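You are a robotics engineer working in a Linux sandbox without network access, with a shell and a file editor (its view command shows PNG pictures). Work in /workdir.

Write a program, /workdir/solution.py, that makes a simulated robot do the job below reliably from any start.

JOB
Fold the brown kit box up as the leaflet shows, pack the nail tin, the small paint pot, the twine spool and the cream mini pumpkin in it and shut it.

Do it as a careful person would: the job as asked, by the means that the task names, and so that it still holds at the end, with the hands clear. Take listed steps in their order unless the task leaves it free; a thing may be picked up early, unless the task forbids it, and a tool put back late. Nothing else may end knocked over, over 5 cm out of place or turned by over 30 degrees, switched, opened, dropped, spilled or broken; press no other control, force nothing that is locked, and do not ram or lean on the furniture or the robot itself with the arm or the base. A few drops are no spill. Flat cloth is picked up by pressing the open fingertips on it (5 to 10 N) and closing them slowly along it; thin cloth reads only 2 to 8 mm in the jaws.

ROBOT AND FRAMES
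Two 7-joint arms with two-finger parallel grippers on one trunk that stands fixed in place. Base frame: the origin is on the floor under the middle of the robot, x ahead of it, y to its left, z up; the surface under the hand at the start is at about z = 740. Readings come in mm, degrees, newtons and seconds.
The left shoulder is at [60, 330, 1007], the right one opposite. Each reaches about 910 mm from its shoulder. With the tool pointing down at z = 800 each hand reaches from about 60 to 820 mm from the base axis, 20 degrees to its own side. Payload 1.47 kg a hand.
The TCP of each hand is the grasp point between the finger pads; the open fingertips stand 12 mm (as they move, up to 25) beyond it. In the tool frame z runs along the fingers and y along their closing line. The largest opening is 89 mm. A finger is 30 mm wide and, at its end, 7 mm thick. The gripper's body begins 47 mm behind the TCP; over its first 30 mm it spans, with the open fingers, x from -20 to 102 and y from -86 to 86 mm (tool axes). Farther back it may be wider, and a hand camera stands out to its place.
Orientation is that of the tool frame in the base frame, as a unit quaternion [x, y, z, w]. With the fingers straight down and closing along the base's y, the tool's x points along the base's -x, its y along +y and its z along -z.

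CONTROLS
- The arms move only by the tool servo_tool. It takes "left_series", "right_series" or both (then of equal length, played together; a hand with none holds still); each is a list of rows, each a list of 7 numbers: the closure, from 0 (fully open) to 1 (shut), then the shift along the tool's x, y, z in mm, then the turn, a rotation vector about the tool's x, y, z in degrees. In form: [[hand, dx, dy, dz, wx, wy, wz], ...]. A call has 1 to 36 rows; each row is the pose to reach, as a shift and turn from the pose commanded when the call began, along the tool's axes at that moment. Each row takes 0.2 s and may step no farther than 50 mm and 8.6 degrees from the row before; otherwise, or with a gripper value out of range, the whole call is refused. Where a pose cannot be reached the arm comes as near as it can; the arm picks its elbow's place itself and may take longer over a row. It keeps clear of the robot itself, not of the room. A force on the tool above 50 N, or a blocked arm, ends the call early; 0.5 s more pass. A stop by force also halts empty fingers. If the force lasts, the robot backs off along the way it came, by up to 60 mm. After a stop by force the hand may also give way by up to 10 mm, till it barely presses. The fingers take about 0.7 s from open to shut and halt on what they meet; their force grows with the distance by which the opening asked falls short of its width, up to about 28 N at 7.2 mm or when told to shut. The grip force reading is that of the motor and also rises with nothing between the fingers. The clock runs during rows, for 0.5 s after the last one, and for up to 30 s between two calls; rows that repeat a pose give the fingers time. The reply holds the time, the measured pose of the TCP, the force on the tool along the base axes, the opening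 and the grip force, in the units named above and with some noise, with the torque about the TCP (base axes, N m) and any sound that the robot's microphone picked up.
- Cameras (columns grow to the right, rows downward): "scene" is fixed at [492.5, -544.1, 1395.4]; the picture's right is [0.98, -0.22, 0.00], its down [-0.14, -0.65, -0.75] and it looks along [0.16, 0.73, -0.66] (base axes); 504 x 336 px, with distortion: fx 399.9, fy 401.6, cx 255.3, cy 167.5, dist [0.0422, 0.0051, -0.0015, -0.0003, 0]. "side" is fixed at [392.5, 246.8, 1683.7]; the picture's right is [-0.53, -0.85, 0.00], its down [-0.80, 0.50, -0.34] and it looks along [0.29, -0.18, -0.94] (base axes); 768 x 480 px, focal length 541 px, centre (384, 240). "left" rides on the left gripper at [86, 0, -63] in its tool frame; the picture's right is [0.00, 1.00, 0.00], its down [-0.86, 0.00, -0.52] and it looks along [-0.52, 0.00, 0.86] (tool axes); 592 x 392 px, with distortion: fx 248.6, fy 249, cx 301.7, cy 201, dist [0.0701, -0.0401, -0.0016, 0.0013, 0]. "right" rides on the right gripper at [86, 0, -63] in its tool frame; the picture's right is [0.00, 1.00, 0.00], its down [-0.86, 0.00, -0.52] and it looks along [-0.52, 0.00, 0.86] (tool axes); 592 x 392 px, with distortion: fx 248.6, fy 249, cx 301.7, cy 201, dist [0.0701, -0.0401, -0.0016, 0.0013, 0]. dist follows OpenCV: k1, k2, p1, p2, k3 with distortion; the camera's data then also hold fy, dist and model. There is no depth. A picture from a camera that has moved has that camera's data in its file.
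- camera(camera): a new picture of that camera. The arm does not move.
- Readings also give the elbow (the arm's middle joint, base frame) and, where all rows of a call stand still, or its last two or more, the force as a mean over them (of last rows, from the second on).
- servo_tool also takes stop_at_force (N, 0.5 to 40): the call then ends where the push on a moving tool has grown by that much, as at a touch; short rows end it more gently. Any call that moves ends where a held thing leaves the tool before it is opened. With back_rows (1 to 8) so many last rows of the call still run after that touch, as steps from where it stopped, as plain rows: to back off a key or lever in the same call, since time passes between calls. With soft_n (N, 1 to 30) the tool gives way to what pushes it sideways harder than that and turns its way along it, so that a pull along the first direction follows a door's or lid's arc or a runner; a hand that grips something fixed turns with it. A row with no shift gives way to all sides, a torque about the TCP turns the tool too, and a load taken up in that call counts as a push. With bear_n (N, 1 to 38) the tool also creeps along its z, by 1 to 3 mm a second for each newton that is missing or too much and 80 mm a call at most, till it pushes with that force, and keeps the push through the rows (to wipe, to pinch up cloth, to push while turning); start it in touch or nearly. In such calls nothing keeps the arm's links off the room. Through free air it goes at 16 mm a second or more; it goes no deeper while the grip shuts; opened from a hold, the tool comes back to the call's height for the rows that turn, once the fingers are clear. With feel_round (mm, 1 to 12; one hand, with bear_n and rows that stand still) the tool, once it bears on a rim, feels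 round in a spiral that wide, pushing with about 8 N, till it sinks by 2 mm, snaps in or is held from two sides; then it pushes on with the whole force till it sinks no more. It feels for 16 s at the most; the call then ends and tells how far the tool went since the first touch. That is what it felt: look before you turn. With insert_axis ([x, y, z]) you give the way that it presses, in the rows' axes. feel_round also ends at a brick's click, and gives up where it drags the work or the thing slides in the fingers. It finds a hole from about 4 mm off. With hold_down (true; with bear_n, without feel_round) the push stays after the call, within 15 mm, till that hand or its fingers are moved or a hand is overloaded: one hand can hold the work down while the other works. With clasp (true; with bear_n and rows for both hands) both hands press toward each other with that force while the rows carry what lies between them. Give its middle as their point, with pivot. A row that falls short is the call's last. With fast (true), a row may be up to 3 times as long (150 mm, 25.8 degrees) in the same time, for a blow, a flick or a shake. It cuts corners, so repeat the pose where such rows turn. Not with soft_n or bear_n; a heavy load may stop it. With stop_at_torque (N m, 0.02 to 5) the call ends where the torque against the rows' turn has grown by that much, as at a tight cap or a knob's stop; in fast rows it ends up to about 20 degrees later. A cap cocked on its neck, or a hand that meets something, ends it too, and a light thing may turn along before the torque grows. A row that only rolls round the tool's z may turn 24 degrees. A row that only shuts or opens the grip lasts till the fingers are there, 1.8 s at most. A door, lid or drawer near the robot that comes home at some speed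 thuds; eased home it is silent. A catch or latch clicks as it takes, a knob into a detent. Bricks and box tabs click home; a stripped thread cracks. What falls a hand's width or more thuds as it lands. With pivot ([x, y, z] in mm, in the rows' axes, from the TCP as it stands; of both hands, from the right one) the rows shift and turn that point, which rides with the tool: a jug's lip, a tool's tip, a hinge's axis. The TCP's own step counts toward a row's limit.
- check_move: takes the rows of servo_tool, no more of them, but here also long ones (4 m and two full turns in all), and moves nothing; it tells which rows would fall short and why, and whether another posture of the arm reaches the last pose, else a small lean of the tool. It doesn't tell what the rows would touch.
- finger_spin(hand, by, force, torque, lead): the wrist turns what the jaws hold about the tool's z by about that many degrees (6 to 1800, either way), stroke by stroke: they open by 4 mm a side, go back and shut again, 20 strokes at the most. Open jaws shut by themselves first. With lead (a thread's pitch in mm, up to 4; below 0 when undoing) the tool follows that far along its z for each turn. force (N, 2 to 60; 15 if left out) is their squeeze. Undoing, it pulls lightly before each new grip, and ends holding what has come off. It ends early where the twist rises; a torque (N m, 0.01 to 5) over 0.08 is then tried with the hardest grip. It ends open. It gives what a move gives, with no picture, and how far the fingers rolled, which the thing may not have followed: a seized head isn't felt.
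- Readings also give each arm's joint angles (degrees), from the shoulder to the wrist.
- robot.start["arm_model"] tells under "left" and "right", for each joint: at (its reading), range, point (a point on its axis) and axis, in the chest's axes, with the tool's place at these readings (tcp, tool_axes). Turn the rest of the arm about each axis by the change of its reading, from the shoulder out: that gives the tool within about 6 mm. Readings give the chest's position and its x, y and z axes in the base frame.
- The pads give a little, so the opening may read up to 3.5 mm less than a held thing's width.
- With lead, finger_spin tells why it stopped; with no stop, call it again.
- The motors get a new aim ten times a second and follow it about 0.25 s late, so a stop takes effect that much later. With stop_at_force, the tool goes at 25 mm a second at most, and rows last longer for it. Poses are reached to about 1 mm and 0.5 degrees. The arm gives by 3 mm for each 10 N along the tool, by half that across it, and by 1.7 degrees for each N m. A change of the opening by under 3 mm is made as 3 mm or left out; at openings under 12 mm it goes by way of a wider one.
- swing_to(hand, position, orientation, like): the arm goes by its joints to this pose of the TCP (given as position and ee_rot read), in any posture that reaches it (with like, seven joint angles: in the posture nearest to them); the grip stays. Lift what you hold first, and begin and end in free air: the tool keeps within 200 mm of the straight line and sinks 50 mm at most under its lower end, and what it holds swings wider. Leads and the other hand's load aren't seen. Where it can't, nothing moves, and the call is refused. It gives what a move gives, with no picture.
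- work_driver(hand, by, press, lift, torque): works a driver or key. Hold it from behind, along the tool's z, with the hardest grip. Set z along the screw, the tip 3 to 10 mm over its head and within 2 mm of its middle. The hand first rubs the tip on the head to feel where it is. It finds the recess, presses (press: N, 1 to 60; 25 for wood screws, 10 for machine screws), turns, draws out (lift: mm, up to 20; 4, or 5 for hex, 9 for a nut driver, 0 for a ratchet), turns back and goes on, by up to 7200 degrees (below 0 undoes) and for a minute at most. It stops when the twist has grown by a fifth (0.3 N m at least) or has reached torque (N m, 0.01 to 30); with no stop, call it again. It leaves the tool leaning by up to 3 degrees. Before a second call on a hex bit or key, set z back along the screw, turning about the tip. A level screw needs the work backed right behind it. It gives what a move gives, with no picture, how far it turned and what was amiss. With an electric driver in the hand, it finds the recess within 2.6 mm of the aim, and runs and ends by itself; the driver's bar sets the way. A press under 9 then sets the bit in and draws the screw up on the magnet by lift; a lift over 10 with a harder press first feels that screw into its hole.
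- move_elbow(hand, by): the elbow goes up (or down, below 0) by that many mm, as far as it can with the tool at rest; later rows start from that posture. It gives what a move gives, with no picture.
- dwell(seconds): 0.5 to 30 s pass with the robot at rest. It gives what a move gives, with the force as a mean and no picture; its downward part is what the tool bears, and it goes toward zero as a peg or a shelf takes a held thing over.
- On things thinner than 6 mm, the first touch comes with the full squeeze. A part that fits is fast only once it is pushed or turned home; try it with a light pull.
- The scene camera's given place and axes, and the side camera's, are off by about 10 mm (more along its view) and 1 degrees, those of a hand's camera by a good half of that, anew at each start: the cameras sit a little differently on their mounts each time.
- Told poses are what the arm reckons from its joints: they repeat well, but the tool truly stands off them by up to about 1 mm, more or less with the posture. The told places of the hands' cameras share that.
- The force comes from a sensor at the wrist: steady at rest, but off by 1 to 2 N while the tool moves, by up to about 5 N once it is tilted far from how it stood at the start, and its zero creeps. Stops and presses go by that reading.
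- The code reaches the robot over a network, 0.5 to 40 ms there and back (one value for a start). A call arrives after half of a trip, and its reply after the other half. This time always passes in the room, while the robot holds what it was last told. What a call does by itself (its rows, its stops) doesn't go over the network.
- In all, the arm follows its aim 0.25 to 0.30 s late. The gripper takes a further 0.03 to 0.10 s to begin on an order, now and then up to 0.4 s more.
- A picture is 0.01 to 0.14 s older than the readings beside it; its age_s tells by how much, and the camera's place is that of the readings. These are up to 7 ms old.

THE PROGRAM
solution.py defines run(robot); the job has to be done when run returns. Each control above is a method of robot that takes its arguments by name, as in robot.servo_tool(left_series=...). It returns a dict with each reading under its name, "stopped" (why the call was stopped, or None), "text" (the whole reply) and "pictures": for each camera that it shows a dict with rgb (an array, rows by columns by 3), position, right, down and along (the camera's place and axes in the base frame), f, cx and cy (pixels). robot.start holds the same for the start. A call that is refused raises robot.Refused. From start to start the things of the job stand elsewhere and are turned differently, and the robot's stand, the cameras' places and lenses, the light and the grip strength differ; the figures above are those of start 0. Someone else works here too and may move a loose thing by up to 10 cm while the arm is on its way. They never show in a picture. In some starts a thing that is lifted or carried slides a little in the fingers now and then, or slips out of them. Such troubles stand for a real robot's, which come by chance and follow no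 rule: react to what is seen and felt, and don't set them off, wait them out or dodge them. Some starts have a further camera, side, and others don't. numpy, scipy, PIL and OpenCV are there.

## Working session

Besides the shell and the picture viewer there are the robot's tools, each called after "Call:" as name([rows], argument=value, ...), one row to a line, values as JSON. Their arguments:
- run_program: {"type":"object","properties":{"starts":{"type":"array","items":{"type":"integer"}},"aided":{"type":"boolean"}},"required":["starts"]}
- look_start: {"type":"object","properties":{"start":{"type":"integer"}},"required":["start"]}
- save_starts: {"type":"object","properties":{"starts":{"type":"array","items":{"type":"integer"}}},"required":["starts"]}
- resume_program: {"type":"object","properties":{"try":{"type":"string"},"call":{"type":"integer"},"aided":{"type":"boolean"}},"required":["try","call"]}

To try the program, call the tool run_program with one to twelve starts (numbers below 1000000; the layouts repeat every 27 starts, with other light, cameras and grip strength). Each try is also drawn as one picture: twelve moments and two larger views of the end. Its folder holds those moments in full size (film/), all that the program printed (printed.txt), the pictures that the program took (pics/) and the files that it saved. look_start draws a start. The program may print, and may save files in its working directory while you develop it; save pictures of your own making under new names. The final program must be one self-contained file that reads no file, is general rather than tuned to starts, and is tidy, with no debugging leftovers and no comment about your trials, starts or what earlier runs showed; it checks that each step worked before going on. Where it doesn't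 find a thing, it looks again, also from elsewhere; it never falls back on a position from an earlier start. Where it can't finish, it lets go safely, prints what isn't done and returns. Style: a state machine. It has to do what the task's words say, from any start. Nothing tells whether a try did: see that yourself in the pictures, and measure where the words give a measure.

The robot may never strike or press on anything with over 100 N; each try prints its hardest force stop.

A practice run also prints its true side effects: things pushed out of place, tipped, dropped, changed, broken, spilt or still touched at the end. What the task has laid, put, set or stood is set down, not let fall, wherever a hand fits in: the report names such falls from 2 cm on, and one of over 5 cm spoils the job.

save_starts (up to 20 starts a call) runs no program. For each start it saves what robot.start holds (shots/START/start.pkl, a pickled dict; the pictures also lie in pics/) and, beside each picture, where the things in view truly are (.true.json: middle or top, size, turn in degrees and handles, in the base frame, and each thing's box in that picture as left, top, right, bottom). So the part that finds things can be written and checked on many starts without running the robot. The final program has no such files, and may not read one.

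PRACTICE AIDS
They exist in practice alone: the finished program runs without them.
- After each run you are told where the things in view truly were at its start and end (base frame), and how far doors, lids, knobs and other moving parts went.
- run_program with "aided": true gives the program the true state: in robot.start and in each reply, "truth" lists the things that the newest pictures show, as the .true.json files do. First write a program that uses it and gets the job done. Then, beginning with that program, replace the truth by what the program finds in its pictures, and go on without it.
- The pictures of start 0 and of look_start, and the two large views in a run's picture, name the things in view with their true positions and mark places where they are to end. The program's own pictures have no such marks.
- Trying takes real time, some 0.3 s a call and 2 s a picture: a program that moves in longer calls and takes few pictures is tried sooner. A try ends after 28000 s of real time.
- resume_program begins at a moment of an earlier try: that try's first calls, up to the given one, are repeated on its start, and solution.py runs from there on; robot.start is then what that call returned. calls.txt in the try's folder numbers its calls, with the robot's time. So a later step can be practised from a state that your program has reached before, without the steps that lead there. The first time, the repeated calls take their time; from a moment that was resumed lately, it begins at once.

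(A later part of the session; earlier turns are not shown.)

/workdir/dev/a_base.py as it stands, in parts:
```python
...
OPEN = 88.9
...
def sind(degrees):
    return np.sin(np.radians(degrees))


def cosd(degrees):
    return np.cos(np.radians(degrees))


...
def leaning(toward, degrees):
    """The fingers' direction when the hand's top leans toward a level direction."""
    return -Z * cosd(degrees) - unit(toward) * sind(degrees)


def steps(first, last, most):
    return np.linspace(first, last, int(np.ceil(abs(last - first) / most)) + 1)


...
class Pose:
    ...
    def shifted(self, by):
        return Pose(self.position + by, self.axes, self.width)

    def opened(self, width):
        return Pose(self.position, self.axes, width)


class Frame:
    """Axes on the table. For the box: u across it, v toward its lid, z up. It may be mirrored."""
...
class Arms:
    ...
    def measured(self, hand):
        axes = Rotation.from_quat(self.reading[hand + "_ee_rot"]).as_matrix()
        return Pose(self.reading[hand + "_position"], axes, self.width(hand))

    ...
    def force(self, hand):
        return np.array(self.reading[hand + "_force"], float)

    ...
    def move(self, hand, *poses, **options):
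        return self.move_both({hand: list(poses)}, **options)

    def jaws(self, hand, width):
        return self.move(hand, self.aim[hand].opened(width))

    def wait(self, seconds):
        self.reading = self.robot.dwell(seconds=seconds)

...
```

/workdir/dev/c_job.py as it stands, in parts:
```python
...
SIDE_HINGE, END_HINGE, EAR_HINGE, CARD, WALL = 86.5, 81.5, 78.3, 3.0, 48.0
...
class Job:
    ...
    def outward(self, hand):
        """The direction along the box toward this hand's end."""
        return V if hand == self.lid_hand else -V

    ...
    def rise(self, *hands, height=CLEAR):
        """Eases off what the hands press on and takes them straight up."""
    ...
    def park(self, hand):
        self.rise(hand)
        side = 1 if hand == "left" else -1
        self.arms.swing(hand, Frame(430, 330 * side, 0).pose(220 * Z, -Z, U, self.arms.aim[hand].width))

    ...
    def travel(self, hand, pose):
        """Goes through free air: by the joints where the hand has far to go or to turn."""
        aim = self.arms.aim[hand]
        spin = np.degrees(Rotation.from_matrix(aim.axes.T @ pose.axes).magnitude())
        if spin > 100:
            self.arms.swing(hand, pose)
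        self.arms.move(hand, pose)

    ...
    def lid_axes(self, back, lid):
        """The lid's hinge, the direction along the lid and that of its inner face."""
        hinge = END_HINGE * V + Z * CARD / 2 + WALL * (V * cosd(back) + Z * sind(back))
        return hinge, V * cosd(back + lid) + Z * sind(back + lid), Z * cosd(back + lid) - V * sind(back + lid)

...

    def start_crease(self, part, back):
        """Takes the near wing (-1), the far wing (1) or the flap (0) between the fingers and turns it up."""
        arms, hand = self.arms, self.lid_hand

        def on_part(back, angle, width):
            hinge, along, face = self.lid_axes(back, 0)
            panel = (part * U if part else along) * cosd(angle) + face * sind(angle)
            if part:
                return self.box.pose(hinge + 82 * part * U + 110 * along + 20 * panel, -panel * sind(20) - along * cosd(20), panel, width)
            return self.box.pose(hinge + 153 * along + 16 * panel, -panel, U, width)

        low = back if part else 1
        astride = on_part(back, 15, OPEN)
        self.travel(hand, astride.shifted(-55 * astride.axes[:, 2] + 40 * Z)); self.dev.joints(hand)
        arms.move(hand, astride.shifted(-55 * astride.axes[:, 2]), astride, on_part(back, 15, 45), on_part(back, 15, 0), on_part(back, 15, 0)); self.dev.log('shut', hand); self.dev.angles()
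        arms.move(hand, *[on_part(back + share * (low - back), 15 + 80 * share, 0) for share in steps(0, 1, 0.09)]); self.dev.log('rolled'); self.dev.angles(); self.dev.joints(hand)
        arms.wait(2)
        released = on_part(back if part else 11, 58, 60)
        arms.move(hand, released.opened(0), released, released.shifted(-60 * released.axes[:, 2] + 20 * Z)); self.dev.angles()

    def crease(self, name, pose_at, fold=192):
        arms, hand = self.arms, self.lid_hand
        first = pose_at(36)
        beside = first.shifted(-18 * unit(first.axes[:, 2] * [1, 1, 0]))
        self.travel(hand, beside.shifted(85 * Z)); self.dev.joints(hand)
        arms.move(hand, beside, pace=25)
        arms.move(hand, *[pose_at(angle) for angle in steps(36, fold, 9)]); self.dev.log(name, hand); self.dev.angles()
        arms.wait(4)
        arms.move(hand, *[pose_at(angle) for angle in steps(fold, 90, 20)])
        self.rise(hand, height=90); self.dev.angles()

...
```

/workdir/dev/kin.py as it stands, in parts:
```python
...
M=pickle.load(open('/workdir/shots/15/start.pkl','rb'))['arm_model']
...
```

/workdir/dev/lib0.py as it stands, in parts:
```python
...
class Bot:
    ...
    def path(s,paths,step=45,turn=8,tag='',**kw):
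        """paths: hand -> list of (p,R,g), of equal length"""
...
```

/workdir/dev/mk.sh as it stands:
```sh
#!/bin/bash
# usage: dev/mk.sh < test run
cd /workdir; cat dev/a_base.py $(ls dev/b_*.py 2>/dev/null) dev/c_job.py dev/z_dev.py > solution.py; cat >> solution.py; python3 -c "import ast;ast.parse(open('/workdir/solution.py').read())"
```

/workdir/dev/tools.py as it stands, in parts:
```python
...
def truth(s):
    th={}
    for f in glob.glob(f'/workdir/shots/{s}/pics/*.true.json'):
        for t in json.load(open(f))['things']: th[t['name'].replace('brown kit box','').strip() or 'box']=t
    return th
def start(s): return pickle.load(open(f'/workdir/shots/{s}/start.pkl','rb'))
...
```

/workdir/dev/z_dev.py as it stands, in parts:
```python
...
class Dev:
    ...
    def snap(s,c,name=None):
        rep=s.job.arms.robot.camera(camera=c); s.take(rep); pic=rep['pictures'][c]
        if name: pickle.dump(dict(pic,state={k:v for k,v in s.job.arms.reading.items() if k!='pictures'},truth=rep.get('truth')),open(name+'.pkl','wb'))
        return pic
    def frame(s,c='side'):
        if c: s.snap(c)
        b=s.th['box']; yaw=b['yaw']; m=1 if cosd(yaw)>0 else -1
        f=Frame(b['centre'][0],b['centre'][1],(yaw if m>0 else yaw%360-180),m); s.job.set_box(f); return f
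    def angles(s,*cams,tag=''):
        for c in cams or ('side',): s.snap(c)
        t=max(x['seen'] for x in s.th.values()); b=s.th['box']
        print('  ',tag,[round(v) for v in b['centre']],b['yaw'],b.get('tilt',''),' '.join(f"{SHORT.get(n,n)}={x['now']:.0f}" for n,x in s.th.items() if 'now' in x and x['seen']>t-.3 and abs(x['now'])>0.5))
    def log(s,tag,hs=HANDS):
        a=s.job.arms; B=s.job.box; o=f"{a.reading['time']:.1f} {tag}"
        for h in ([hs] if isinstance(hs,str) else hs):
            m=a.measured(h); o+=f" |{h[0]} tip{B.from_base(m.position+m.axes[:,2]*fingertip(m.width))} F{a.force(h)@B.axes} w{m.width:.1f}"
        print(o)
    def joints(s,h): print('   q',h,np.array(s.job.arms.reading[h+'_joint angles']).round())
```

```bash
cd /workdir; cat dev/tools.py | head -70; cat dev/kin.py; python3 - <<'EOF'
import sys; sys.path.insert(0,'dev')
from tools import *
t=truth(15)
print(type(t))
for k in list(t)[:40]:
    if 'kit box' not in str(k): print(k, t[k] if isinstance(t,dict) else '')
EOF
```

```text
import sys,json,glob; sys.path.insert(0,'/workdir/dev')
from lib0 import *
def truth(s):
    th={}
    for f in glob.glob(f'/workdir/shots/{s}/pics/*.true.json'):
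        for t in json.load(open(f))['things']: th[t['name'].replace('brown kit box','').strip() or 'box']=t
    return th
def start(s): return pickle.load(open(f'/workdir/shots/{s}/start.pkl','rb'))
def topview(pic,S=.5,z=741,x=(300,1000),y=(-550,700)):
    xs=np.arange(x[1],x[0],-1/S); ys=np.arange(y[1],y[0],-1/S)
    X,Y=np.meshgrid(xs,ys,indexing='ij'); P=np.stack([X,Y,0*X+z],-1).reshape(-1,3)
    uv=project(pic,P).reshape(*X.shape,2).astype(np.float32)
    im=cv2.remap(pic['rgb'][...,::-1].copy(),uv[...,0],uv[...,1],cv2.INTER_LINEAR)
    for xx in range(x[0],x[1],100): cv2.line(im,(0,int((x[1]-xx)*S)),(im.shape[1],int((x[1]-xx)*S)),(255,0,0),1); cv2.putText(im,str(xx),(0,int((x[1]-xx)*S)),0,.4,(255,0,0))
    for yy in range(-400,y[1],200): cv2.line(im,(int((y[1]-yy)*S),0),(int((y[1]-yy)*S),im.shape[0]),(255,0,0),1); cv2.putText(im,str(yy),(int((y[1]-yy)*S),10),0,.4,(255,0,0))
    return im
def sheet(ims,n):
    ims=list(ims)+[ims[0]*0]*(-len(ims)%n)
    return np.vstack([np.hstack(ims[i:i+n]) for i in range(0,len(ims),n)])
import pickle, numpy as np
from scipy.spatial.transform import Rotation as Rot
from scipy.optimize import least_squares
M=pickle.load(open('/workdir/shots/15/start.pkl','rb'))['arm_model']
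def fk(h,q):
    m=M[h]; R=np.eye(3); t=np.zeros(3); pts=[]
    for a,p,ax,qq in zip(m['at'],m['point'],m['axis'],q):
        p=np.array(p); pts.append(R@p+t)
        r=Rot.from_rotvec(np.array(ax)*np.radians(qq-a)).as_matrix()
        t=t+R@(p-r@p); R=R@r
    o=np.array([0,0,1007.1])
    return R@np.array(m['tcp'])+t+o, R@np.array(m['tool_axes']).T, np.array(pts)+o
def ik(h,p,R,q0,w=.02):
    lo,hi=np.array(M[h]['range']).T; q0=np.clip(q0,lo+1,hi-1)
    def f(q):
        a,B,_=fk(h,q); return np.r_[a-p,Rot.from_matrix(B.T@R).as_rotvec(degrees=True)*4,w*(q-q0)]
    r=least_squares(f,q0,bounds=(lo,hi)); return r.x,np.linalg.norm(r.fun[:6])
if __name__=='__main__':
    np.set_printoptions(precision=1,suppress=True)
    for x in (360,460,560,660,740):
        for cam in ([1,0,0],[0,1,0],[0,-1,0]):
            z=np.array([0,0,-1.]); R=np.column_stack([cam,np.cross(z,cam),z])
            print(x,cam,*ik('right',np.array([x,-330,780.]),R,np.array([0,10,0,100,0,70,-90*cam[1]])))
<class 'dict'>
box {'name': 'brown kit box', 'centre': [544.0, 51.0, 741.0], 'size': [173.0, 163.0, 3.0], 'yaw': 169.0, 'tilt': 0, 'foot_top_z': [740.0, 743.0], 'box': [52, 117, 204, 250]}
nail tin {'name': 'nail tin', 'centre': [733.0, 9.0, 753.0], 'size': [50.0, 50.0, 26.0], 'yaw': -32.0, 'tilt': 0, 'foot_top_z': [740.0, 766.0]}
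inside {'name': 'brown kit box inside', 'top': [544.0, 50.0, 743.0], 'size': [146.0, 126.0], 'yaw': 169.0}
small paint pot {'name': 'small paint pot', 'centre': [772.0, 210.0, 757.0], 'size': [40.0, 40.0, 35.0], 'yaw': -19.0, 'tilt': 0, 'foot_top_z': [740.0, 775.0], 'box': [256, 294, 280, 325]}
twine spool {'name': 'twine spool', 'centre': [787.0, 92.0, 757.0], 'size': [45.0, 45.0, 34.0], 'yaw': 103.0, 'tilt': 0, 'foot_top_z': [740.0, 774.0], 'box': [187, 299, 220, 332]}
cream mini pumpkin {'name': 'cream mini pumpkin', 'centre': [818.0, -106.0, 758.0], 'size': [46.0, 44.0, 37.0], 'yaw': 15.0, 'tilt': 0, 'foot_top_z': [740.0, 777.0], 'box': [84, 314, 100, 333]}
right front ear {'name': 'brown kit box right front ear', 'centre': [455.0, 177.0, 741.0], 'handles': [[464.0, 199.0, 741.0]], 'moves': 'turns', 'axis': [0.98, -0.18, 0.0], 'pivot': [449.0, 149.0, 741.0], 'now': -0.0, 'shut_open': [90.0, 0.0], 'box': [196, 104, 249, 151]}
right lid wing {'name': 'brown kit box right lid wing', 'centre': [407.0, -136.0, 741.0], 'handles': [[391.0, -144.0, 741.0]], 'moves': 'turns', 'axis': [0.18, 0.98, 0.0], 'pivot': [425.0, -136.0, 741.0], 'now': 0.0, 'shut_open': [90.0, 0.0], 'box': [-48, 53, 10, 134]}
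inner wall {'name': 'brown kit box inner wall', 'centre': [574.0, 209.0, 741.0], 'handles': [[577.0, 224.0, 741.0]], 'moves': 'turns', 'axis': [0.98, -0.18, 0.0], 'pivot': [569.0, 185.0, 741.0], 'now': 0.0, 'shut_open': [90.0, 0.0], 'box': [240, 155, 282, 256]}
lid {'name': 'brown kit box lid', 'centre': [506.0, -151.0, 741.0], 'moves': 'turns', 'axis': [-0.98, 0.18, 0.0], 'pivot': [520.0, -76.0, 741.0], 'now': 0.0, 'shut_open': [90.0, 0.0], 'box': [-57, 87, 53, 229]}
wall top {'name': 'brown kit box wall top', 'centre': [569.0, 182.0, 741.0], 'moves': 'turns', 'axis': [0.98, -0.18, 0.0], 'pivot': [568.0, 179.0, 741.0], 'now': -0.0, 'shut_open': [90.0, 0.0], 'box': [235, 153, 246, 253]}
front wall {'name': 'brown kit box front wall', 'centre': [564.0, 155.0, 741.0], 'moves': 'turns', 'axis': [0.98, -0.18, 0.0], 'pivot': [559.0, 131.0, 741.0], 'now': -0.0, 'shut_open': [90.0, 0.0], 'box': [200, 143, 242, 255]}
right back ear {'name': 'brown kit box right back ear', 'centre': [416.0, -32.0, 741.0], 'handles': [[417.0, -53.0, 741.0]], 'moves': 'turns', 'axis': [-0.98, 0.18, 0.0], 'pivot': [420.0, -5.0, 741.0], 'now': 0.0, 'shut_open': [90.0, 0.0], 'box': [-7, 69, 54, 117]}
back wall {'name': 'brown kit box back wall', 'centre': [525.0, -53.0, 741.0], 'moves': 'turns', 'axis': [-0.98, 0.18, 0.0], 'pivot': [529.0, -29.0, 741.0], 'now': -0.0, 'shut_open': [90.0, 0.0], 'box': [8, 111, 89, 236]}
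lid flap {'name': 'brown kit box lid flap', 'centre': [488.0, -246.0, 741.0], 'handles': [[486.0, -258.0, 741.0]], 'moves': 'turns', 'axis': [-0.98, 0.18, 0.0], 'pivot': [492.0, -226.0, 741.0], 'now': 0.0, 'shut_open': [90.0, 0.0], 'box': [-56, 101, -39, 211]}
right side {'name': 'brown kit box right side', 'centre': [435.0, 72.0, 741.0], 'moves': 'turns', 'axis': [0.18, 0.98, 0.0], 'pivot': [459.0, 67.0, 741.0], 'now': 0.0, 'shut_open': [90.0, 0.0], 'box': [40, 73, 199, 144]}
```

```bash
cd /workdir; python3 - <<'EOF'
import sys; sys.path.insert(0,'dev')
from tools import *
names=['nail tin','small paint pot','twine spool','cream mini pumpkin']
for s in range(27):
    t=truth(s); b=t['box']
    o=f"{s:2d} box {b['centre'][0]:.0f},{b['centre'][1]:4.0f} yaw {b['yaw']:5.0f} |"
    for n in names:
        if n in t:
            c=t[n]['centre']; d=min(np.hypot(c[0]-60,c[1]-330),np.hypot(c[0]-60,c[1]+330))
            o+=f" {n[:5]} {c[0]:.0f},{c[1]:4.0f} d{d:.0f} {t[n]['size'][0]:.0f}x{t[n]['size'][2]:.0f}|"
        else: o+=f" {n[:5]} -- |"
    print(o, 'side' in start(s)['pictures'])
print(M if 0 else '')
from kin import M
print(M['right']['range'])
EOF
```

```text
 0 box 584, 162 yaw   154 | nail  778, 329 d718 50x26| small 748,  50 d743 40x35| twine 813, 159 d772 45x34| cream 835, -13 d837 46x37| True
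 1 box 566,  70 yaw   -10 | nail  787, 191 d740 50x26| small 812,  28 d810 40x35| twine 768,-116 d740 45x34| cream 606,-188 d564 46x37| True
 2 box 596, 140 yaw   169 | nail  722, 450 d673 50x26| small 796, 221 d744 40x35| twine 817,  28 d815 45x34| cream 782, -93 d760 46x37| True
 3 box 609,  -6 yaw    -5 | nail  789, 147 d752 50x26| small 821,  68 d805 40x35| twine 809, -97 d784 45x34| cream 758,-210 d708 46x37| True
 4 box 588, 112 yaw   175 | nail  755, 387 d697 50x26| small 804, 223 d752 40x35| twine 806, 101 d780 45x34| cream 781, -18 d786 46x37| True
 5 box 613,  75 yaw   162 | nail  801, 246 d746 50x26| small 773, -63 d761 40x35| twine 743,-185 d698 45x34| cream 855, -82 d833 46x37| True
 6 box 575, 189 yaw   164 | nail  814, 194 d766 50x26| small 691, -50 d690 40x35| twine 781,  76 d764 45x34| cream 810,-169 d767 46x37| True
 7 box 534, -58 yaw   177 | nail  828,  58 d815 50x26| small 743,  19 d750 40x35| twine 794,-303 d734 45x34| cream 790,-132 d756 46x37| True
 8 box 548, 202 yaw     2 | nail  794, 368 d735 50x26| small 758,  76 d743 40x35| twine 691, -98 d672 45x34| cream 739, 244 d684 46x37| True
 9 box 580, 142 yaw  -170 | nail  751, 357 d692 50x26| small 819, -66 d804 40x35| twine 807,  36 d803 45x34| cream 792, 194 d745 46x37| True
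10 box 592, 137 yaw  -178 | nail  716, 389 d659 50x26| small 806, 219 d754 40x35| twine 792,  -3 d802 45x34| cream 830,-107 d802 46x37| True
11 box 626, 138 yaw   176 | nail  862, 126 d828 50x26| small 818, -27 d816 40x35| twine 838,-103 d810 45x34| cream 808,-196 d760 46x37| True
12 box 594,  -2 yaw    21 | nail  836,  32 d831 50x26| small 761, 181 d717 40x35| twine 831,-187 d784 45x34| cream 738,-250 d683 46x37| True
13 box 554, 136 yaw   180 | nail  755, 171 d713 50x26| small 803,  68 d788 40x35| twine 797,  -6 d805 45x34| cream 825,-102 d798 46x37| True
14 box 577, 128 yaw   159 | nail  814, 141 d777 50x26| small 817, 226 d764 40x35| twine 789,  30 d788 45x34| cream 696, -69 d687 46x37| True
15 box 544,  51 yaw   169 | nail  733,   9 d746 50x26| small 772, 210 d722 40x35| twine 787,  92 d765 45x34| cream 818,-106 d790 46x37| True
16 box 595,  48 yaw    20 | nail  744, 214 d694 50x26| small 813, -30 d811 40x35| twine 806,  67 d791 45x34| cream 714,-199 d667 46x37| True
17 box 598,  99 yaw    30 | nail  773, 195 d726 50x26| small 818, -23 d818 40x35| twine 829,  51 d818 45x34| cream 810,-172 d766 46x37| True
18 box 632, 261 yaw   179 | nail  817, 202 d768 50x26| small 811, 123 d779 40x35| twine 846,  44 d836 45x34| cream 793,-105 d767 46x37| True
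19 box 578, -30 yaw   148 | nail  730, 176 d687 50x26| small 839, -61 d824 40x35| twine 744,-299 d685 45x34| cream 699,-219 d649 46x37| True
20 box 542, 124 yaw   151 | nail  759, 126 d728 50x26| small 694, -68 d686 40x35| twine 782,  38 d779 45x34| cream 744, 324 d684 46x37| True
21 box 594,  58 yaw    21 | nail  868, 193 d820 50x26| small 793, 215 d742 40x35| twine 758, 141 d723 45x34| cream 819,   0 d828 46x37| True
22 box 622,  29 yaw   158 | nail  859, 278 d801 50x26| small 881, 130 d845 40x35| twine 809,-138 d773 45x34| cream 812, -34 d808 46x37| True
23 box 538,  95 yaw   142 | nail  775,  65 d763 50x26| small 701, -55 d697 40x35| twine 719,-201 d672 45x34| cream 832, -14 d834 46x37| True
24 box 615, 147 yaw  -178 | nail  812, 201 d763 50x26| small 793,  -7 d801 40x35| twine 829,-145 d791 45x34| cream 827,-230 d773 46x37| True
25 box 545, 227 yaw  -164 | nail  775, 431 d722 50x26| small 769, 177 d725 40x35| twine 803, -49 d794 45x34| cream 783,  38 d780 46x37| True
26 box 536,  78 yaw   159 | nail  750, 350 d690 50x26| small 775, 268 d718 40x35| twine 825, 107 d797 45x34| cream 798,  10 d804 46x37| True

[[-175.0, 175.0], [-116.0, 118.0], [-175.0, 175.0], [-3.0, 181.0], [-175.0, 175.0], [-95.0, 178.0], [-175.0, 175.0]]
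```

```bash
cd /workdir; python3 - <<'EOF'
s=open('dev/c_job.py').read()
a=s.index('    def start_crease(self'); b=s.index('    def crease(self')
s=s[:a]+'''    def fold_lid_part(self, part, back):
        """Takes the near wing (-1), the far wing (1) or the flap (0) between the fingers and turns it over."""
        arms, hand = self.arms, self.lid_hand

        def on_part(back, angle, width):
            hinge, along, face = self.lid_axes(back, 0)
            panel = (part * U if part else along) * cosd(angle) + face * sind(angle)
            if part:
                return self.box.pose(hinge + 82 * part * U + 110 * along + 22 * panel, -panel * sind(30) - along * cosd(30), panel, width)
            return self.box.pose(hinge + 153 * along + 18 * panel, -panel, U, width)

        low, fold = (back, 127) if part else (4, 140)
        astride = on_part(back, 25, OPEN)
        self.travel(hand, astride.shifted(-45 * astride.axes[:, 2] + 40 * Z)); self.dev.joints(hand)
        arms.move(hand, astride.shifted(-45 * astride.axes[:, 2]), astride, on_part(back, 25, 45), on_part(back, 25, 0), on_part(back, 25, 0)); self.dev.log('shut', hand)
        arms.move(hand, *[on_part(back + min(1.5 * share, 1) * (low - back), 25 + (fold - 25) * share, 0) for share in steps(0, 1, 0.06)]); self.dev.log('rolled'); self.dev.angles(); self.dev.joints(hand)
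        arms.wait(3)
        released = on_part(back if part else 12, 0.6 * fold, 50)
        arms.move(hand, *[on_part(back if part else 8, angle, 0) for angle in steps(fold, 0.6 * fold, 7)], released, released.shifted(-50 * released.axes[:, 2] + 20 * Z)); self.dev.angles()

    def pack(self, item, slot):
        arms = self.arms
        place, across, high = item
        hand = "left" if place[1] > 0 else "right"
        away = place - [60, 330 if hand == "left" else -330]
        tilt = np.degrees(np.arcsin(np.clip((np.linalg.norm(away) - 690) / 247, 0, 0.7)))
        spot = Frame(*place, np.degrees(np.arctan2(away[1], away[0])))

        def holding(frame, point, toward, width):
            along = leaning(toward, tilt)
            pose = frame.pose(point + max(high - 15, 10 + 18 * sind(tilt)) * Z + 7 * along, along, -toward, across)
            return pose.opened(width)

        around = holding(spot, 0 * Z, -U, across + 24)
        self.travel(hand, around.shifted(90 * Z)); self.dev.snap(hand); self.dev.joints(hand)
        arms.move(hand, around.shifted(40 * Z), around, pace=25)
        arms.wait(0.6); free = arms.force(hand)
        arms.jaws(hand, across - 8); self.dev.log('grip', hand)
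        arms.move(hand, arms.aim[hand].shifted(65 * Z)); arms.wait(0.6); print('weight', free - arms.force(hand), 'tilt', tilt)
        inside = holding(self.box, slot + CARD * Z, self.outward(hand), across - 8)
        arms.move(hand, inside.shifted(62 * Z)); self.dev.joints(hand)
        arms.move(hand, inside.shifted(12 * Z), pace=25)
        arms.move(hand, inside.shifted(-4 * Z), pace=3, stop_at_force=3); self.dev.log('down', hand)
        arms.jaws(hand, across + 9)
        self.rise(hand)
        self.park(hand)

'''+s[b:]
open('dev/c_job.py','w').write(s)
EOF
dev/mk.sh <<'EOF'
def run(robot):
    j=Job(robot); d=Dev(j); d.frame(); a=j.arms
    h=j.front_hand; l=j.lid_hand
    a.aim[h]=a.measured(h).opened(0)
    a.move(l,a.aim[l].shifted(j.box.axes@(30*V+120*Z+40*U)))
    a.move(h,a.aim[h].shifted(60*U+1*Z),pace=12); d.angles(); d.frame()
    for part in (-1,1,0): j.fold_lid_part(part,32)
    a.jaws(h,30); j.park(h); j.park(l)
    d.snap('scene'); d.frame()
    for n,slot in (('cream mini pumpkin',(37,-22)),('twine spool',(37,40)),('nail tin',(-37,40)),('small paint pot',(-37,-22))):
        t=d.th[n]
        j.pack((np.array(t['centre'][:2]),t['size'][0],t['size'][2]),np.array([*slot,0.]))
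    d.snap('scene'); d.angles()
EOF
```

```text
(no output)
```

Call:
resume_program(try="040_start15", call=202, aided=true)

```text
start 15: the program ran to its end; ended at 440 s after 94 calls; force stops 0; side effects: none; picture: runs/052_start15/film.png
truly, at the start (base frame, mm): brown kit box middle [544.0, 51.0, 741.0], turned 169.0 degrees; nail tin middle [733.0, 9.0, 753.0], turned -32.0 degrees; brown kit box inside top [544.0, 50.0, 743.0], turned 169.0 degrees; small paint pot middle [772.0, 210.0, 757.0], turned -19.0 degrees; twine spool middle [787.0, 92.0, 757.0], turned 103.0 degrees; cream mini pumpkin middle [818.0, -106.0, 758.0], turned 15.0 degrees; brown kit box right front ear middle [455.0, 177.0, 741.0], turned to -0.0 degrees (shut 90.0, open 0.0); brown kit box right lid wing middle [407.0, -136.0, 741.0], turned to 0.0 degrees (shut 90.0, open 0.0); brown kit box inner wall middle [574.0, 209.0, 741.0], turned to 0.0 degrees (shut 90.0, open 0.0); brown kit box lid middle [506.0, -151.0, 741.0], turned to 0.0 degrees (shut 90.0, open 0.0); brown kit box wall top middle [569.0, 182.0, 741.0], turned to -0.0 degrees (shut 90.0, open 0.0); brown kit box front wall middle [564.0, 155.0, 741.0], turned to -0.0 degrees (shut 90.0, open 0.0); brown kit box right back ear middle [416.0, -32.0, 741.0], turned to 0.0 degrees (shut 90.0, open 0.0); brown kit box back wall middle [525.0, -53.0, 741.0], turned to -0.0 degrees (shut 90.0, open 0.0); brown kit box lid flap middle [488.0, -246.0, 741.0], turned to 0.0 degrees (shut 90.0, open 0.0); brown kit box right side middle [435.0, 72.0, 741.0], turned to 0.0 degrees (shut 90.0, open 0.0)
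truly, at the end (base frame, mm): brown kit box middle [507.0, 63.0, 741.0], turned 180.0 degrees; nail tin middle [469.0, 20.0, 756.0], turned -97.0 degrees; brown kit box inside top [507.0, 61.0, 743.0], turned 180.0 degrees; small paint pot middle [469.0, 82.0, 761.0], turned -99.0 degrees; twine spool middle [543.0, 21.0, 760.0], turned 31.0 degrees; cream mini pumpkin middle [544.0, 85.0, 761.0], turned 90.0 degrees; brown kit box lid flap middle [506.0, -217.0, 795.0], turned to 79.6 degrees (shut 90.0, open 0.0); brown kit box right lid wing middle [419.0, -142.0, 781.0], turned to 71.7 degrees (shut 90.0, open 0.0); brown kit box wall top middle [507.0, 141.0, 790.0], turned to 81.7 degrees (shut 90.0, open 0.0); brown kit box right front ear middle [449.0, 141.0, 766.0], turned to 89.6 degrees (shut 90.0, open 0.0); brown kit box front wall middle [507.0, 144.0, 766.0], turned to 89.5 degrees (shut 90.0, open 0.0); brown kit box lid middle [506.0, -142.0, 763.0], turned to -1.3 degrees (shut 90.0, open 0.0); brown kit box inner wall middle [507.0, 137.0, 767.0], turned to 97.4 degrees (shut 90.0, open 0.0); brown kit box left lid wing middle [594.0, -142.0, 781.0], turned to 71.6 degrees (shut 90.0, open 0.0); stake side middle [585.0, 550.0, 769.0], turned -90.0 degrees; brown kit box right side middle [420.0, 63.0, 766.0], turned to 88.9 degrees (shut 90.0, open 0.0)
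truly, parts that move: brown kit box right front ear turns from 90 (shut) to 0 (open) degrees: -0 at the start, -0 to 89.6 on the way, 89.6 at the end; brown kit box right lid wing turns from 90 (shut) to 0 (open) degrees: 0 at the start, 0 to 126.7 on the way, 71.7 at the end; brown kit box inner wall turns from 90 (shut) to 0 (open) degrees: 0 at the start, 0 to 97.4 on the way, 97.4 at the end; brown kit box lid turns from 90 (shut) to 0 (open) degrees: 0 at the start, -2.8 to 1.1 on the way, -1.3 at the end; brown kit box wall top turns from 90 (shut) to 0 (open) degrees: -0 at the start, -0 to 83.6 on the way, 81.7 at the end; brown kit box front wall turns from 90 (shut) to 0 (open) degrees: -0 at the start, -0 to 89.9 on the way, 89.5 at the end; brown kit box right back ear turns from 90 (shut) to 0 (open) degrees: 0 at the start, 0 to 94.3 on the way, 94.2 at the end; brown kit box back wall turns from 90 (shut) to 0 (open) degrees: -0 at the start, -0 to 32.6 on the way, 10.7 at the end
t=90 feL=90 sL=89 sR=89 beL=98 lid=-2 wL=72
   q right [ 86.  16. -94. 123.  52.  73. -31.]
332.7 shut |r tip[  0.1 259.2 122.5] F[ 0.8 -2.9 -0.5] w2.9
336.9 rolled |l tip[  6.4 -80.3  16.9] F[-1.5 -2.8  0.7] w9.6 |r tip[ -0.3 268.8  25.2] F[-0.1  6.   1.1] w2.9
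    [506, 64, 742] 180.0 0 top=83 inner=97 front=90 feL=90 sL=89 flap=140 sR=89 wR=72 wL=72
   q right [ 91.  79. -71. 101.  25.  74.  14.]
    [507, 62, 742] 180.0 0 top=83 inner=97 front=90 feL=90 sL=89 flap=80 sR=89 wR=72 lid=-1 wL=72
   q right [13. 55.  6. 59. -6. 42.  3.]
361.0 grip |r tip[313.5 168.7  15.2] F[ 0.2 -0.5  1.3] w43.5
weight [ 0.  -0.1  0.3] tilt 23.985021838193504
   q right [  0.  39.  41. 102.  -7.  34. -53.]
368.6 !! stopped in row 6 (right hand): the force on the tool changed by as much as was asked; the commanded pose now lies on the row's line, as far along as the tool got  |r tip[ 36.1 -24.4  18. ] F[ 0.3 -1.2  0.2] w43.5
368.6 down |r tip[ 36.1 -24.4  18. ] F[ 0.3 -1.2  0.2] w43.5
   q left [14. 54.  7. 59. -7. 50.  3.]
383.3 grip |l tip[281.7 -29.   12.2] F[-0.7 -0.4  0.1] w44.5
weight [ 0.  -0.2  0.5] tilt 17.66831122919663
   q left [ -8.  29.  39. 113.  -3.  36. -62.]
390.7 !! stopped in row 6 (left hand): the force on the tool changed by as much as was asked; the commanded pose now lies on the row's line, as far along as the tool got  |l tip[37.1 41.7 14.5] F[-0.6 -0.2  0.5] w44.5
390.7 down |l tip[37.1 41.7 14.5] F[-0.6 -0.2  0.5] w44.5
   q left [ 20.  54.  10.  59. -10.  55.   4.]
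405.4 grip |l tip[227.   54.4   5.7] F[-1.  -0.5  0.1] w48.6
weight [0.3 0.  0.7] tilt 13.016914867525768
   q left [ -5.  18.  39. 126.  -1.  33. -57.]
412.7 !! stopped in row 6 (left hand): the force on the tool changed by as much as was asked; the commanded pose now lies on the row's line, as far along as the tool got  |l tip[-37.1  41.6   8. ] F[-1.1 -0.4  0.4] w48.6
412.7 down |l tip[-37.1  41.6   8. ] F[-1.1 -0.4  0.4] w48.6
   q left [ 7. 53.  4. 57. -4. 63.  1.]
426.6 grip |l tip[ 265.4 -145.3   13. ] F[-0.9 -0.3  0.2] w39.0
weight [-0.3 -0.5  0.7] tilt 7.453578604602785
   q left [ -2.  11.  31. 129.   2.  38. -63.]
434.4 !! stopped in row 6 (left hand): the force on the tool changed by as much as was asked; the commanded pose now lies on the row's line, as far along as the tool got  |l tip[-37.1 -20.   15.3] F[-0.8 -0.5  0.4] w39.0
434.4 down |l tip[-37.1 -20.   15.3] F[-0.8 -0.5  0.4] w39.0
    [507, 63, 741] 180.0 0 top=82 inner=97 front=90 flap=80 sR=89 wR=72 lid=-1 wL=72
```

```bash
cd /workdir && cat dev/a_base.py && cat dev/mk.sh && ls dev runs | tail -40
```

```text
import numpy as np
import cv2
from scipy.optimize import least_squares
from scipy.spatial.transform import Rotation

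TABLE = 740.0
HANDS = ("left", "right")
U, V, Z = np.eye(3)
OPEN = 88.9


class Trouble(Exception):
    """A step did not work."""


# ---------------------------------------------------------------- geometry

def sind(degrees):
    return np.sin(np.radians(degrees))


def cosd(degrees):
    return np.cos(np.radians(degrees))


def unit(vector):
    vector = np.asarray(vector, float)
    return vector / np.linalg.norm(vector)


def turn(axis, degrees):
    return Rotation.from_rotvec(unit(axis) * np.radians(degrees)).as_matrix()


def leaning(toward, degrees):
    """The fingers' direction when the hand's top leans toward a level direction."""
    return -Z * cosd(degrees) - unit(toward) * sind(degrees)


def steps(first, last, most):
    return np.linspace(first, last, int(np.ceil(abs(last - first) / most)) + 1)


def fingertip(width):
    """How far the fingertips stand beyond the TCP at this opening."""
    return np.sqrt(55.0 ** 2 - (width / 2 - 9) ** 2) - 29.9


class Pose:
    """A TCP pose in the base frame, with the jaws' opening."""

    def __init__(self, position, axes, width):
        self.position, self.axes, self.width = np.array(position, float), np.array(axes, float), width

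    def shifted(self, by):
        return Pose(self.position + by, self.axes, self.width)

    def opened(self, width):
        return Pose(self.position, self.axes, width)


class Frame:
    """Axes on the table. For the box: u across it, v toward its lid, z up. It may be mirrored."""

    def __init__(self, x, y, heading, mirror=1):
        self.origin, self.heading, self.mirror = np.array([x, y, TABLE]), heading, mirror
        self.axes = turn(Z, heading) @ np.diag([1.0, mirror, 1.0])

    def to_base(self, points):
        return self.origin + np.asarray(points, float) @ self.axes.T

    def from_base(self, points):
        return (np.asarray(points, float) - self.origin) @ self.axes

    def pose(self, point, along, camera, width=0.0, finger=None):
        """Puts the fingertips' middle at a point, or the pad's end of the finger on the side `finger`."""
        z = unit(self.axes @ along)
        x = self.axes @ camera
        x = unit(x - z * (x @ z))
        y = np.cross(z, x)
        position = self.to_base(point) - z * fingertip(width)
        if finger is not None:
            position -= y * np.sign(y @ (self.axes @ finger)) * width / 2
        return Pose(position, np.column_stack([x, y, z]), width)


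# ---------------------------------------------------------------- the arms

class Arms:
    """Moves the hands through poses and keeps the newest readings."""

    def __init__(self, robot):
        self.robot, self.reading = robot, robot.start
        self.aim = {hand: self.measured(hand) for hand in HANDS}

    def measured(self, hand):
        axes = Rotation.from_quat(self.reading[hand + "_ee_rot"]).as_matrix()
        return Pose(self.reading[hand + "_position"], axes, self.width(hand))

    def width(self, hand):
        return float(np.clip(self.reading[hand + "_gripper_width"], 0, OPEN))

    def force(self, hand):
        return np.array(self.reading[hand + "_force"], float)

    def _rows(self, paths, pace):
        """Splits paths of equal length into rows that go in step."""
        rows = {hand: [] for hand in paths}
        last = {hand: self.aim[hand] for hand in paths}
        for goals in zip(*paths.values()):
            goals = dict(zip(paths, goals))
            spin = {hand: Rotation.from_matrix(last[hand].axes.T @ goals[hand].axes).as_rotvec() for hand in paths}
            count = max(max(np.linalg.norm(goals[hand].position - last[hand].position) / pace,
                            np.degrees(np.linalg.norm(spin[hand])) / 7.5, 1) for hand in paths)
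            count = int(np.ceil(count - 1e-6))
            for hand, goal in goals.items():
                first = last[hand]
                for part in np.arange(1, count + 1) / count:
                    rows[hand].append(Pose(first.position + part * (goal.position - first.position),
                                           first.axes @ Rotation.from_rotvec(part * spin[hand]).as_matrix(),
                                           first.width + part * (goal.width - first.width)))
            last = goals
        return rows

    def _row(self, hand, pose):
        start = self.aim[hand]
        spin = Rotation.from_matrix(start.axes.T @ pose.axes).as_rotvec(degrees=True)
        closure = np.clip(1 - pose.width / OPEN, 0, 1)
        return [float(value) for value in (closure, *((pose.position - start.position) @ start.axes), *spin)]

    def move_both(self, paths, pace=45.0, **options):
        """Plays the paths; `pace` is the longest step of a row. Tells why it stopped, or None."""
        rows = self._rows(paths, pace)
        while any(rows.values()):
            series = {hand: [self._row(hand, pose) for pose in poses[:36]] for hand, poses in rows.items()}
            spun = np.max([np.linalg.norm(np.array(part)[:, 4:], axis=1) for part in series.values()], axis=0)
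            count = int(np.argmax(spun > 90)) if spun.max() > 90 else len(spun)
            self.reading = self.robot.servo_tool(
                **{hand + "_series": part[:count] for hand, part in series.items()}, **options)
            stopped = self.reading["stopped"] or ("out of reach" if "out of reach" in self.reading["text"] else None)
            for hand, poses in rows.items():
                self.aim[hand] = poses[count - 1]
                del poses[:count]
            if stopped:
                for hand in HANDS if self.reading["stopped"] else rows:
                    self.aim[hand] = self.measured(hand).opened(self.aim[hand].width)
                return stopped
        return None

    def move(self, hand, *poses, **options):
        return self.move_both({hand: list(poses)}, **options)

    def jaws(self, hand, width):
        return self.move(hand, self.aim[hand].opened(width))

    def wait(self, seconds):
        self.reading = self.robot.dwell(seconds=seconds)

    def posture(self, hand, pose):
        """Joint angles of a relaxed, elbow-up posture for a pose."""
        side = 1 if hand == "left" else -1
        wrist = pose.position - 247 * pose.axes[:, 2]
        ahead, inward = wrist[0] - 60, 330 - side * wrist[1]
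        bearing = np.degrees(np.arctan2(inward, ahead))
        camera = np.degrees(np.arctan2(-side * pose.axes[1, 0], pose.axes[0, 0]))
        reach = np.hypot(ahead, inward)
        shoulder = np.interp(reach, [300, 600, 700], [-8, 38, 60])
        elbow = np.interp(reach, [300, 600, 700], [163, 95, 55])
        return [bearing, shoulder, 0.0, elbow, 0.0, 180 - shoulder - elbow, (bearing - camera + 180) % 360 - 180]

    def swing(self, hand, pose):
        orientation = Rotation.from_matrix(pose.axes).as_quat()
        self.reading = self.robot.swing_to(hand=hand, position=pose.position.tolist(), orientation=orientation.tolist(),
                                           like=[float(angle) for angle in self.posture(hand, pose)])
        self.aim[hand] = self.measured(hand).opened(self.aim[hand].width)
#!/bin/bash
# usage: dev/mk.sh < test run
cd /workdir; cat dev/a_base.py $(ls dev/b_*.py 2>/dev/null) dev/c_job.py dev/z_dev.py > solution.py; cat >> solution.py; python3 -c "import ast;ast.parse(open('/workdir/solution.py').read())"
013_start15
014_start15
015_start15
016_start15
017_start15
018_start15
019_start15
020_start15
021_start15
022_start15
023_start15
024_start15
025_start15
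026_start15
027_start15
028_start15
029_start15
030_start15
031_start15
032_start15
033_start15
034_start15
035_start15
036_start15
037_start15
038_start15
039_start15
040_start15
041_start15
042_start15
043_start15
044_start15
045_start15
046_start15
047_start15
048_start15
049_start15
050_start15
051_start15
052_start15
```

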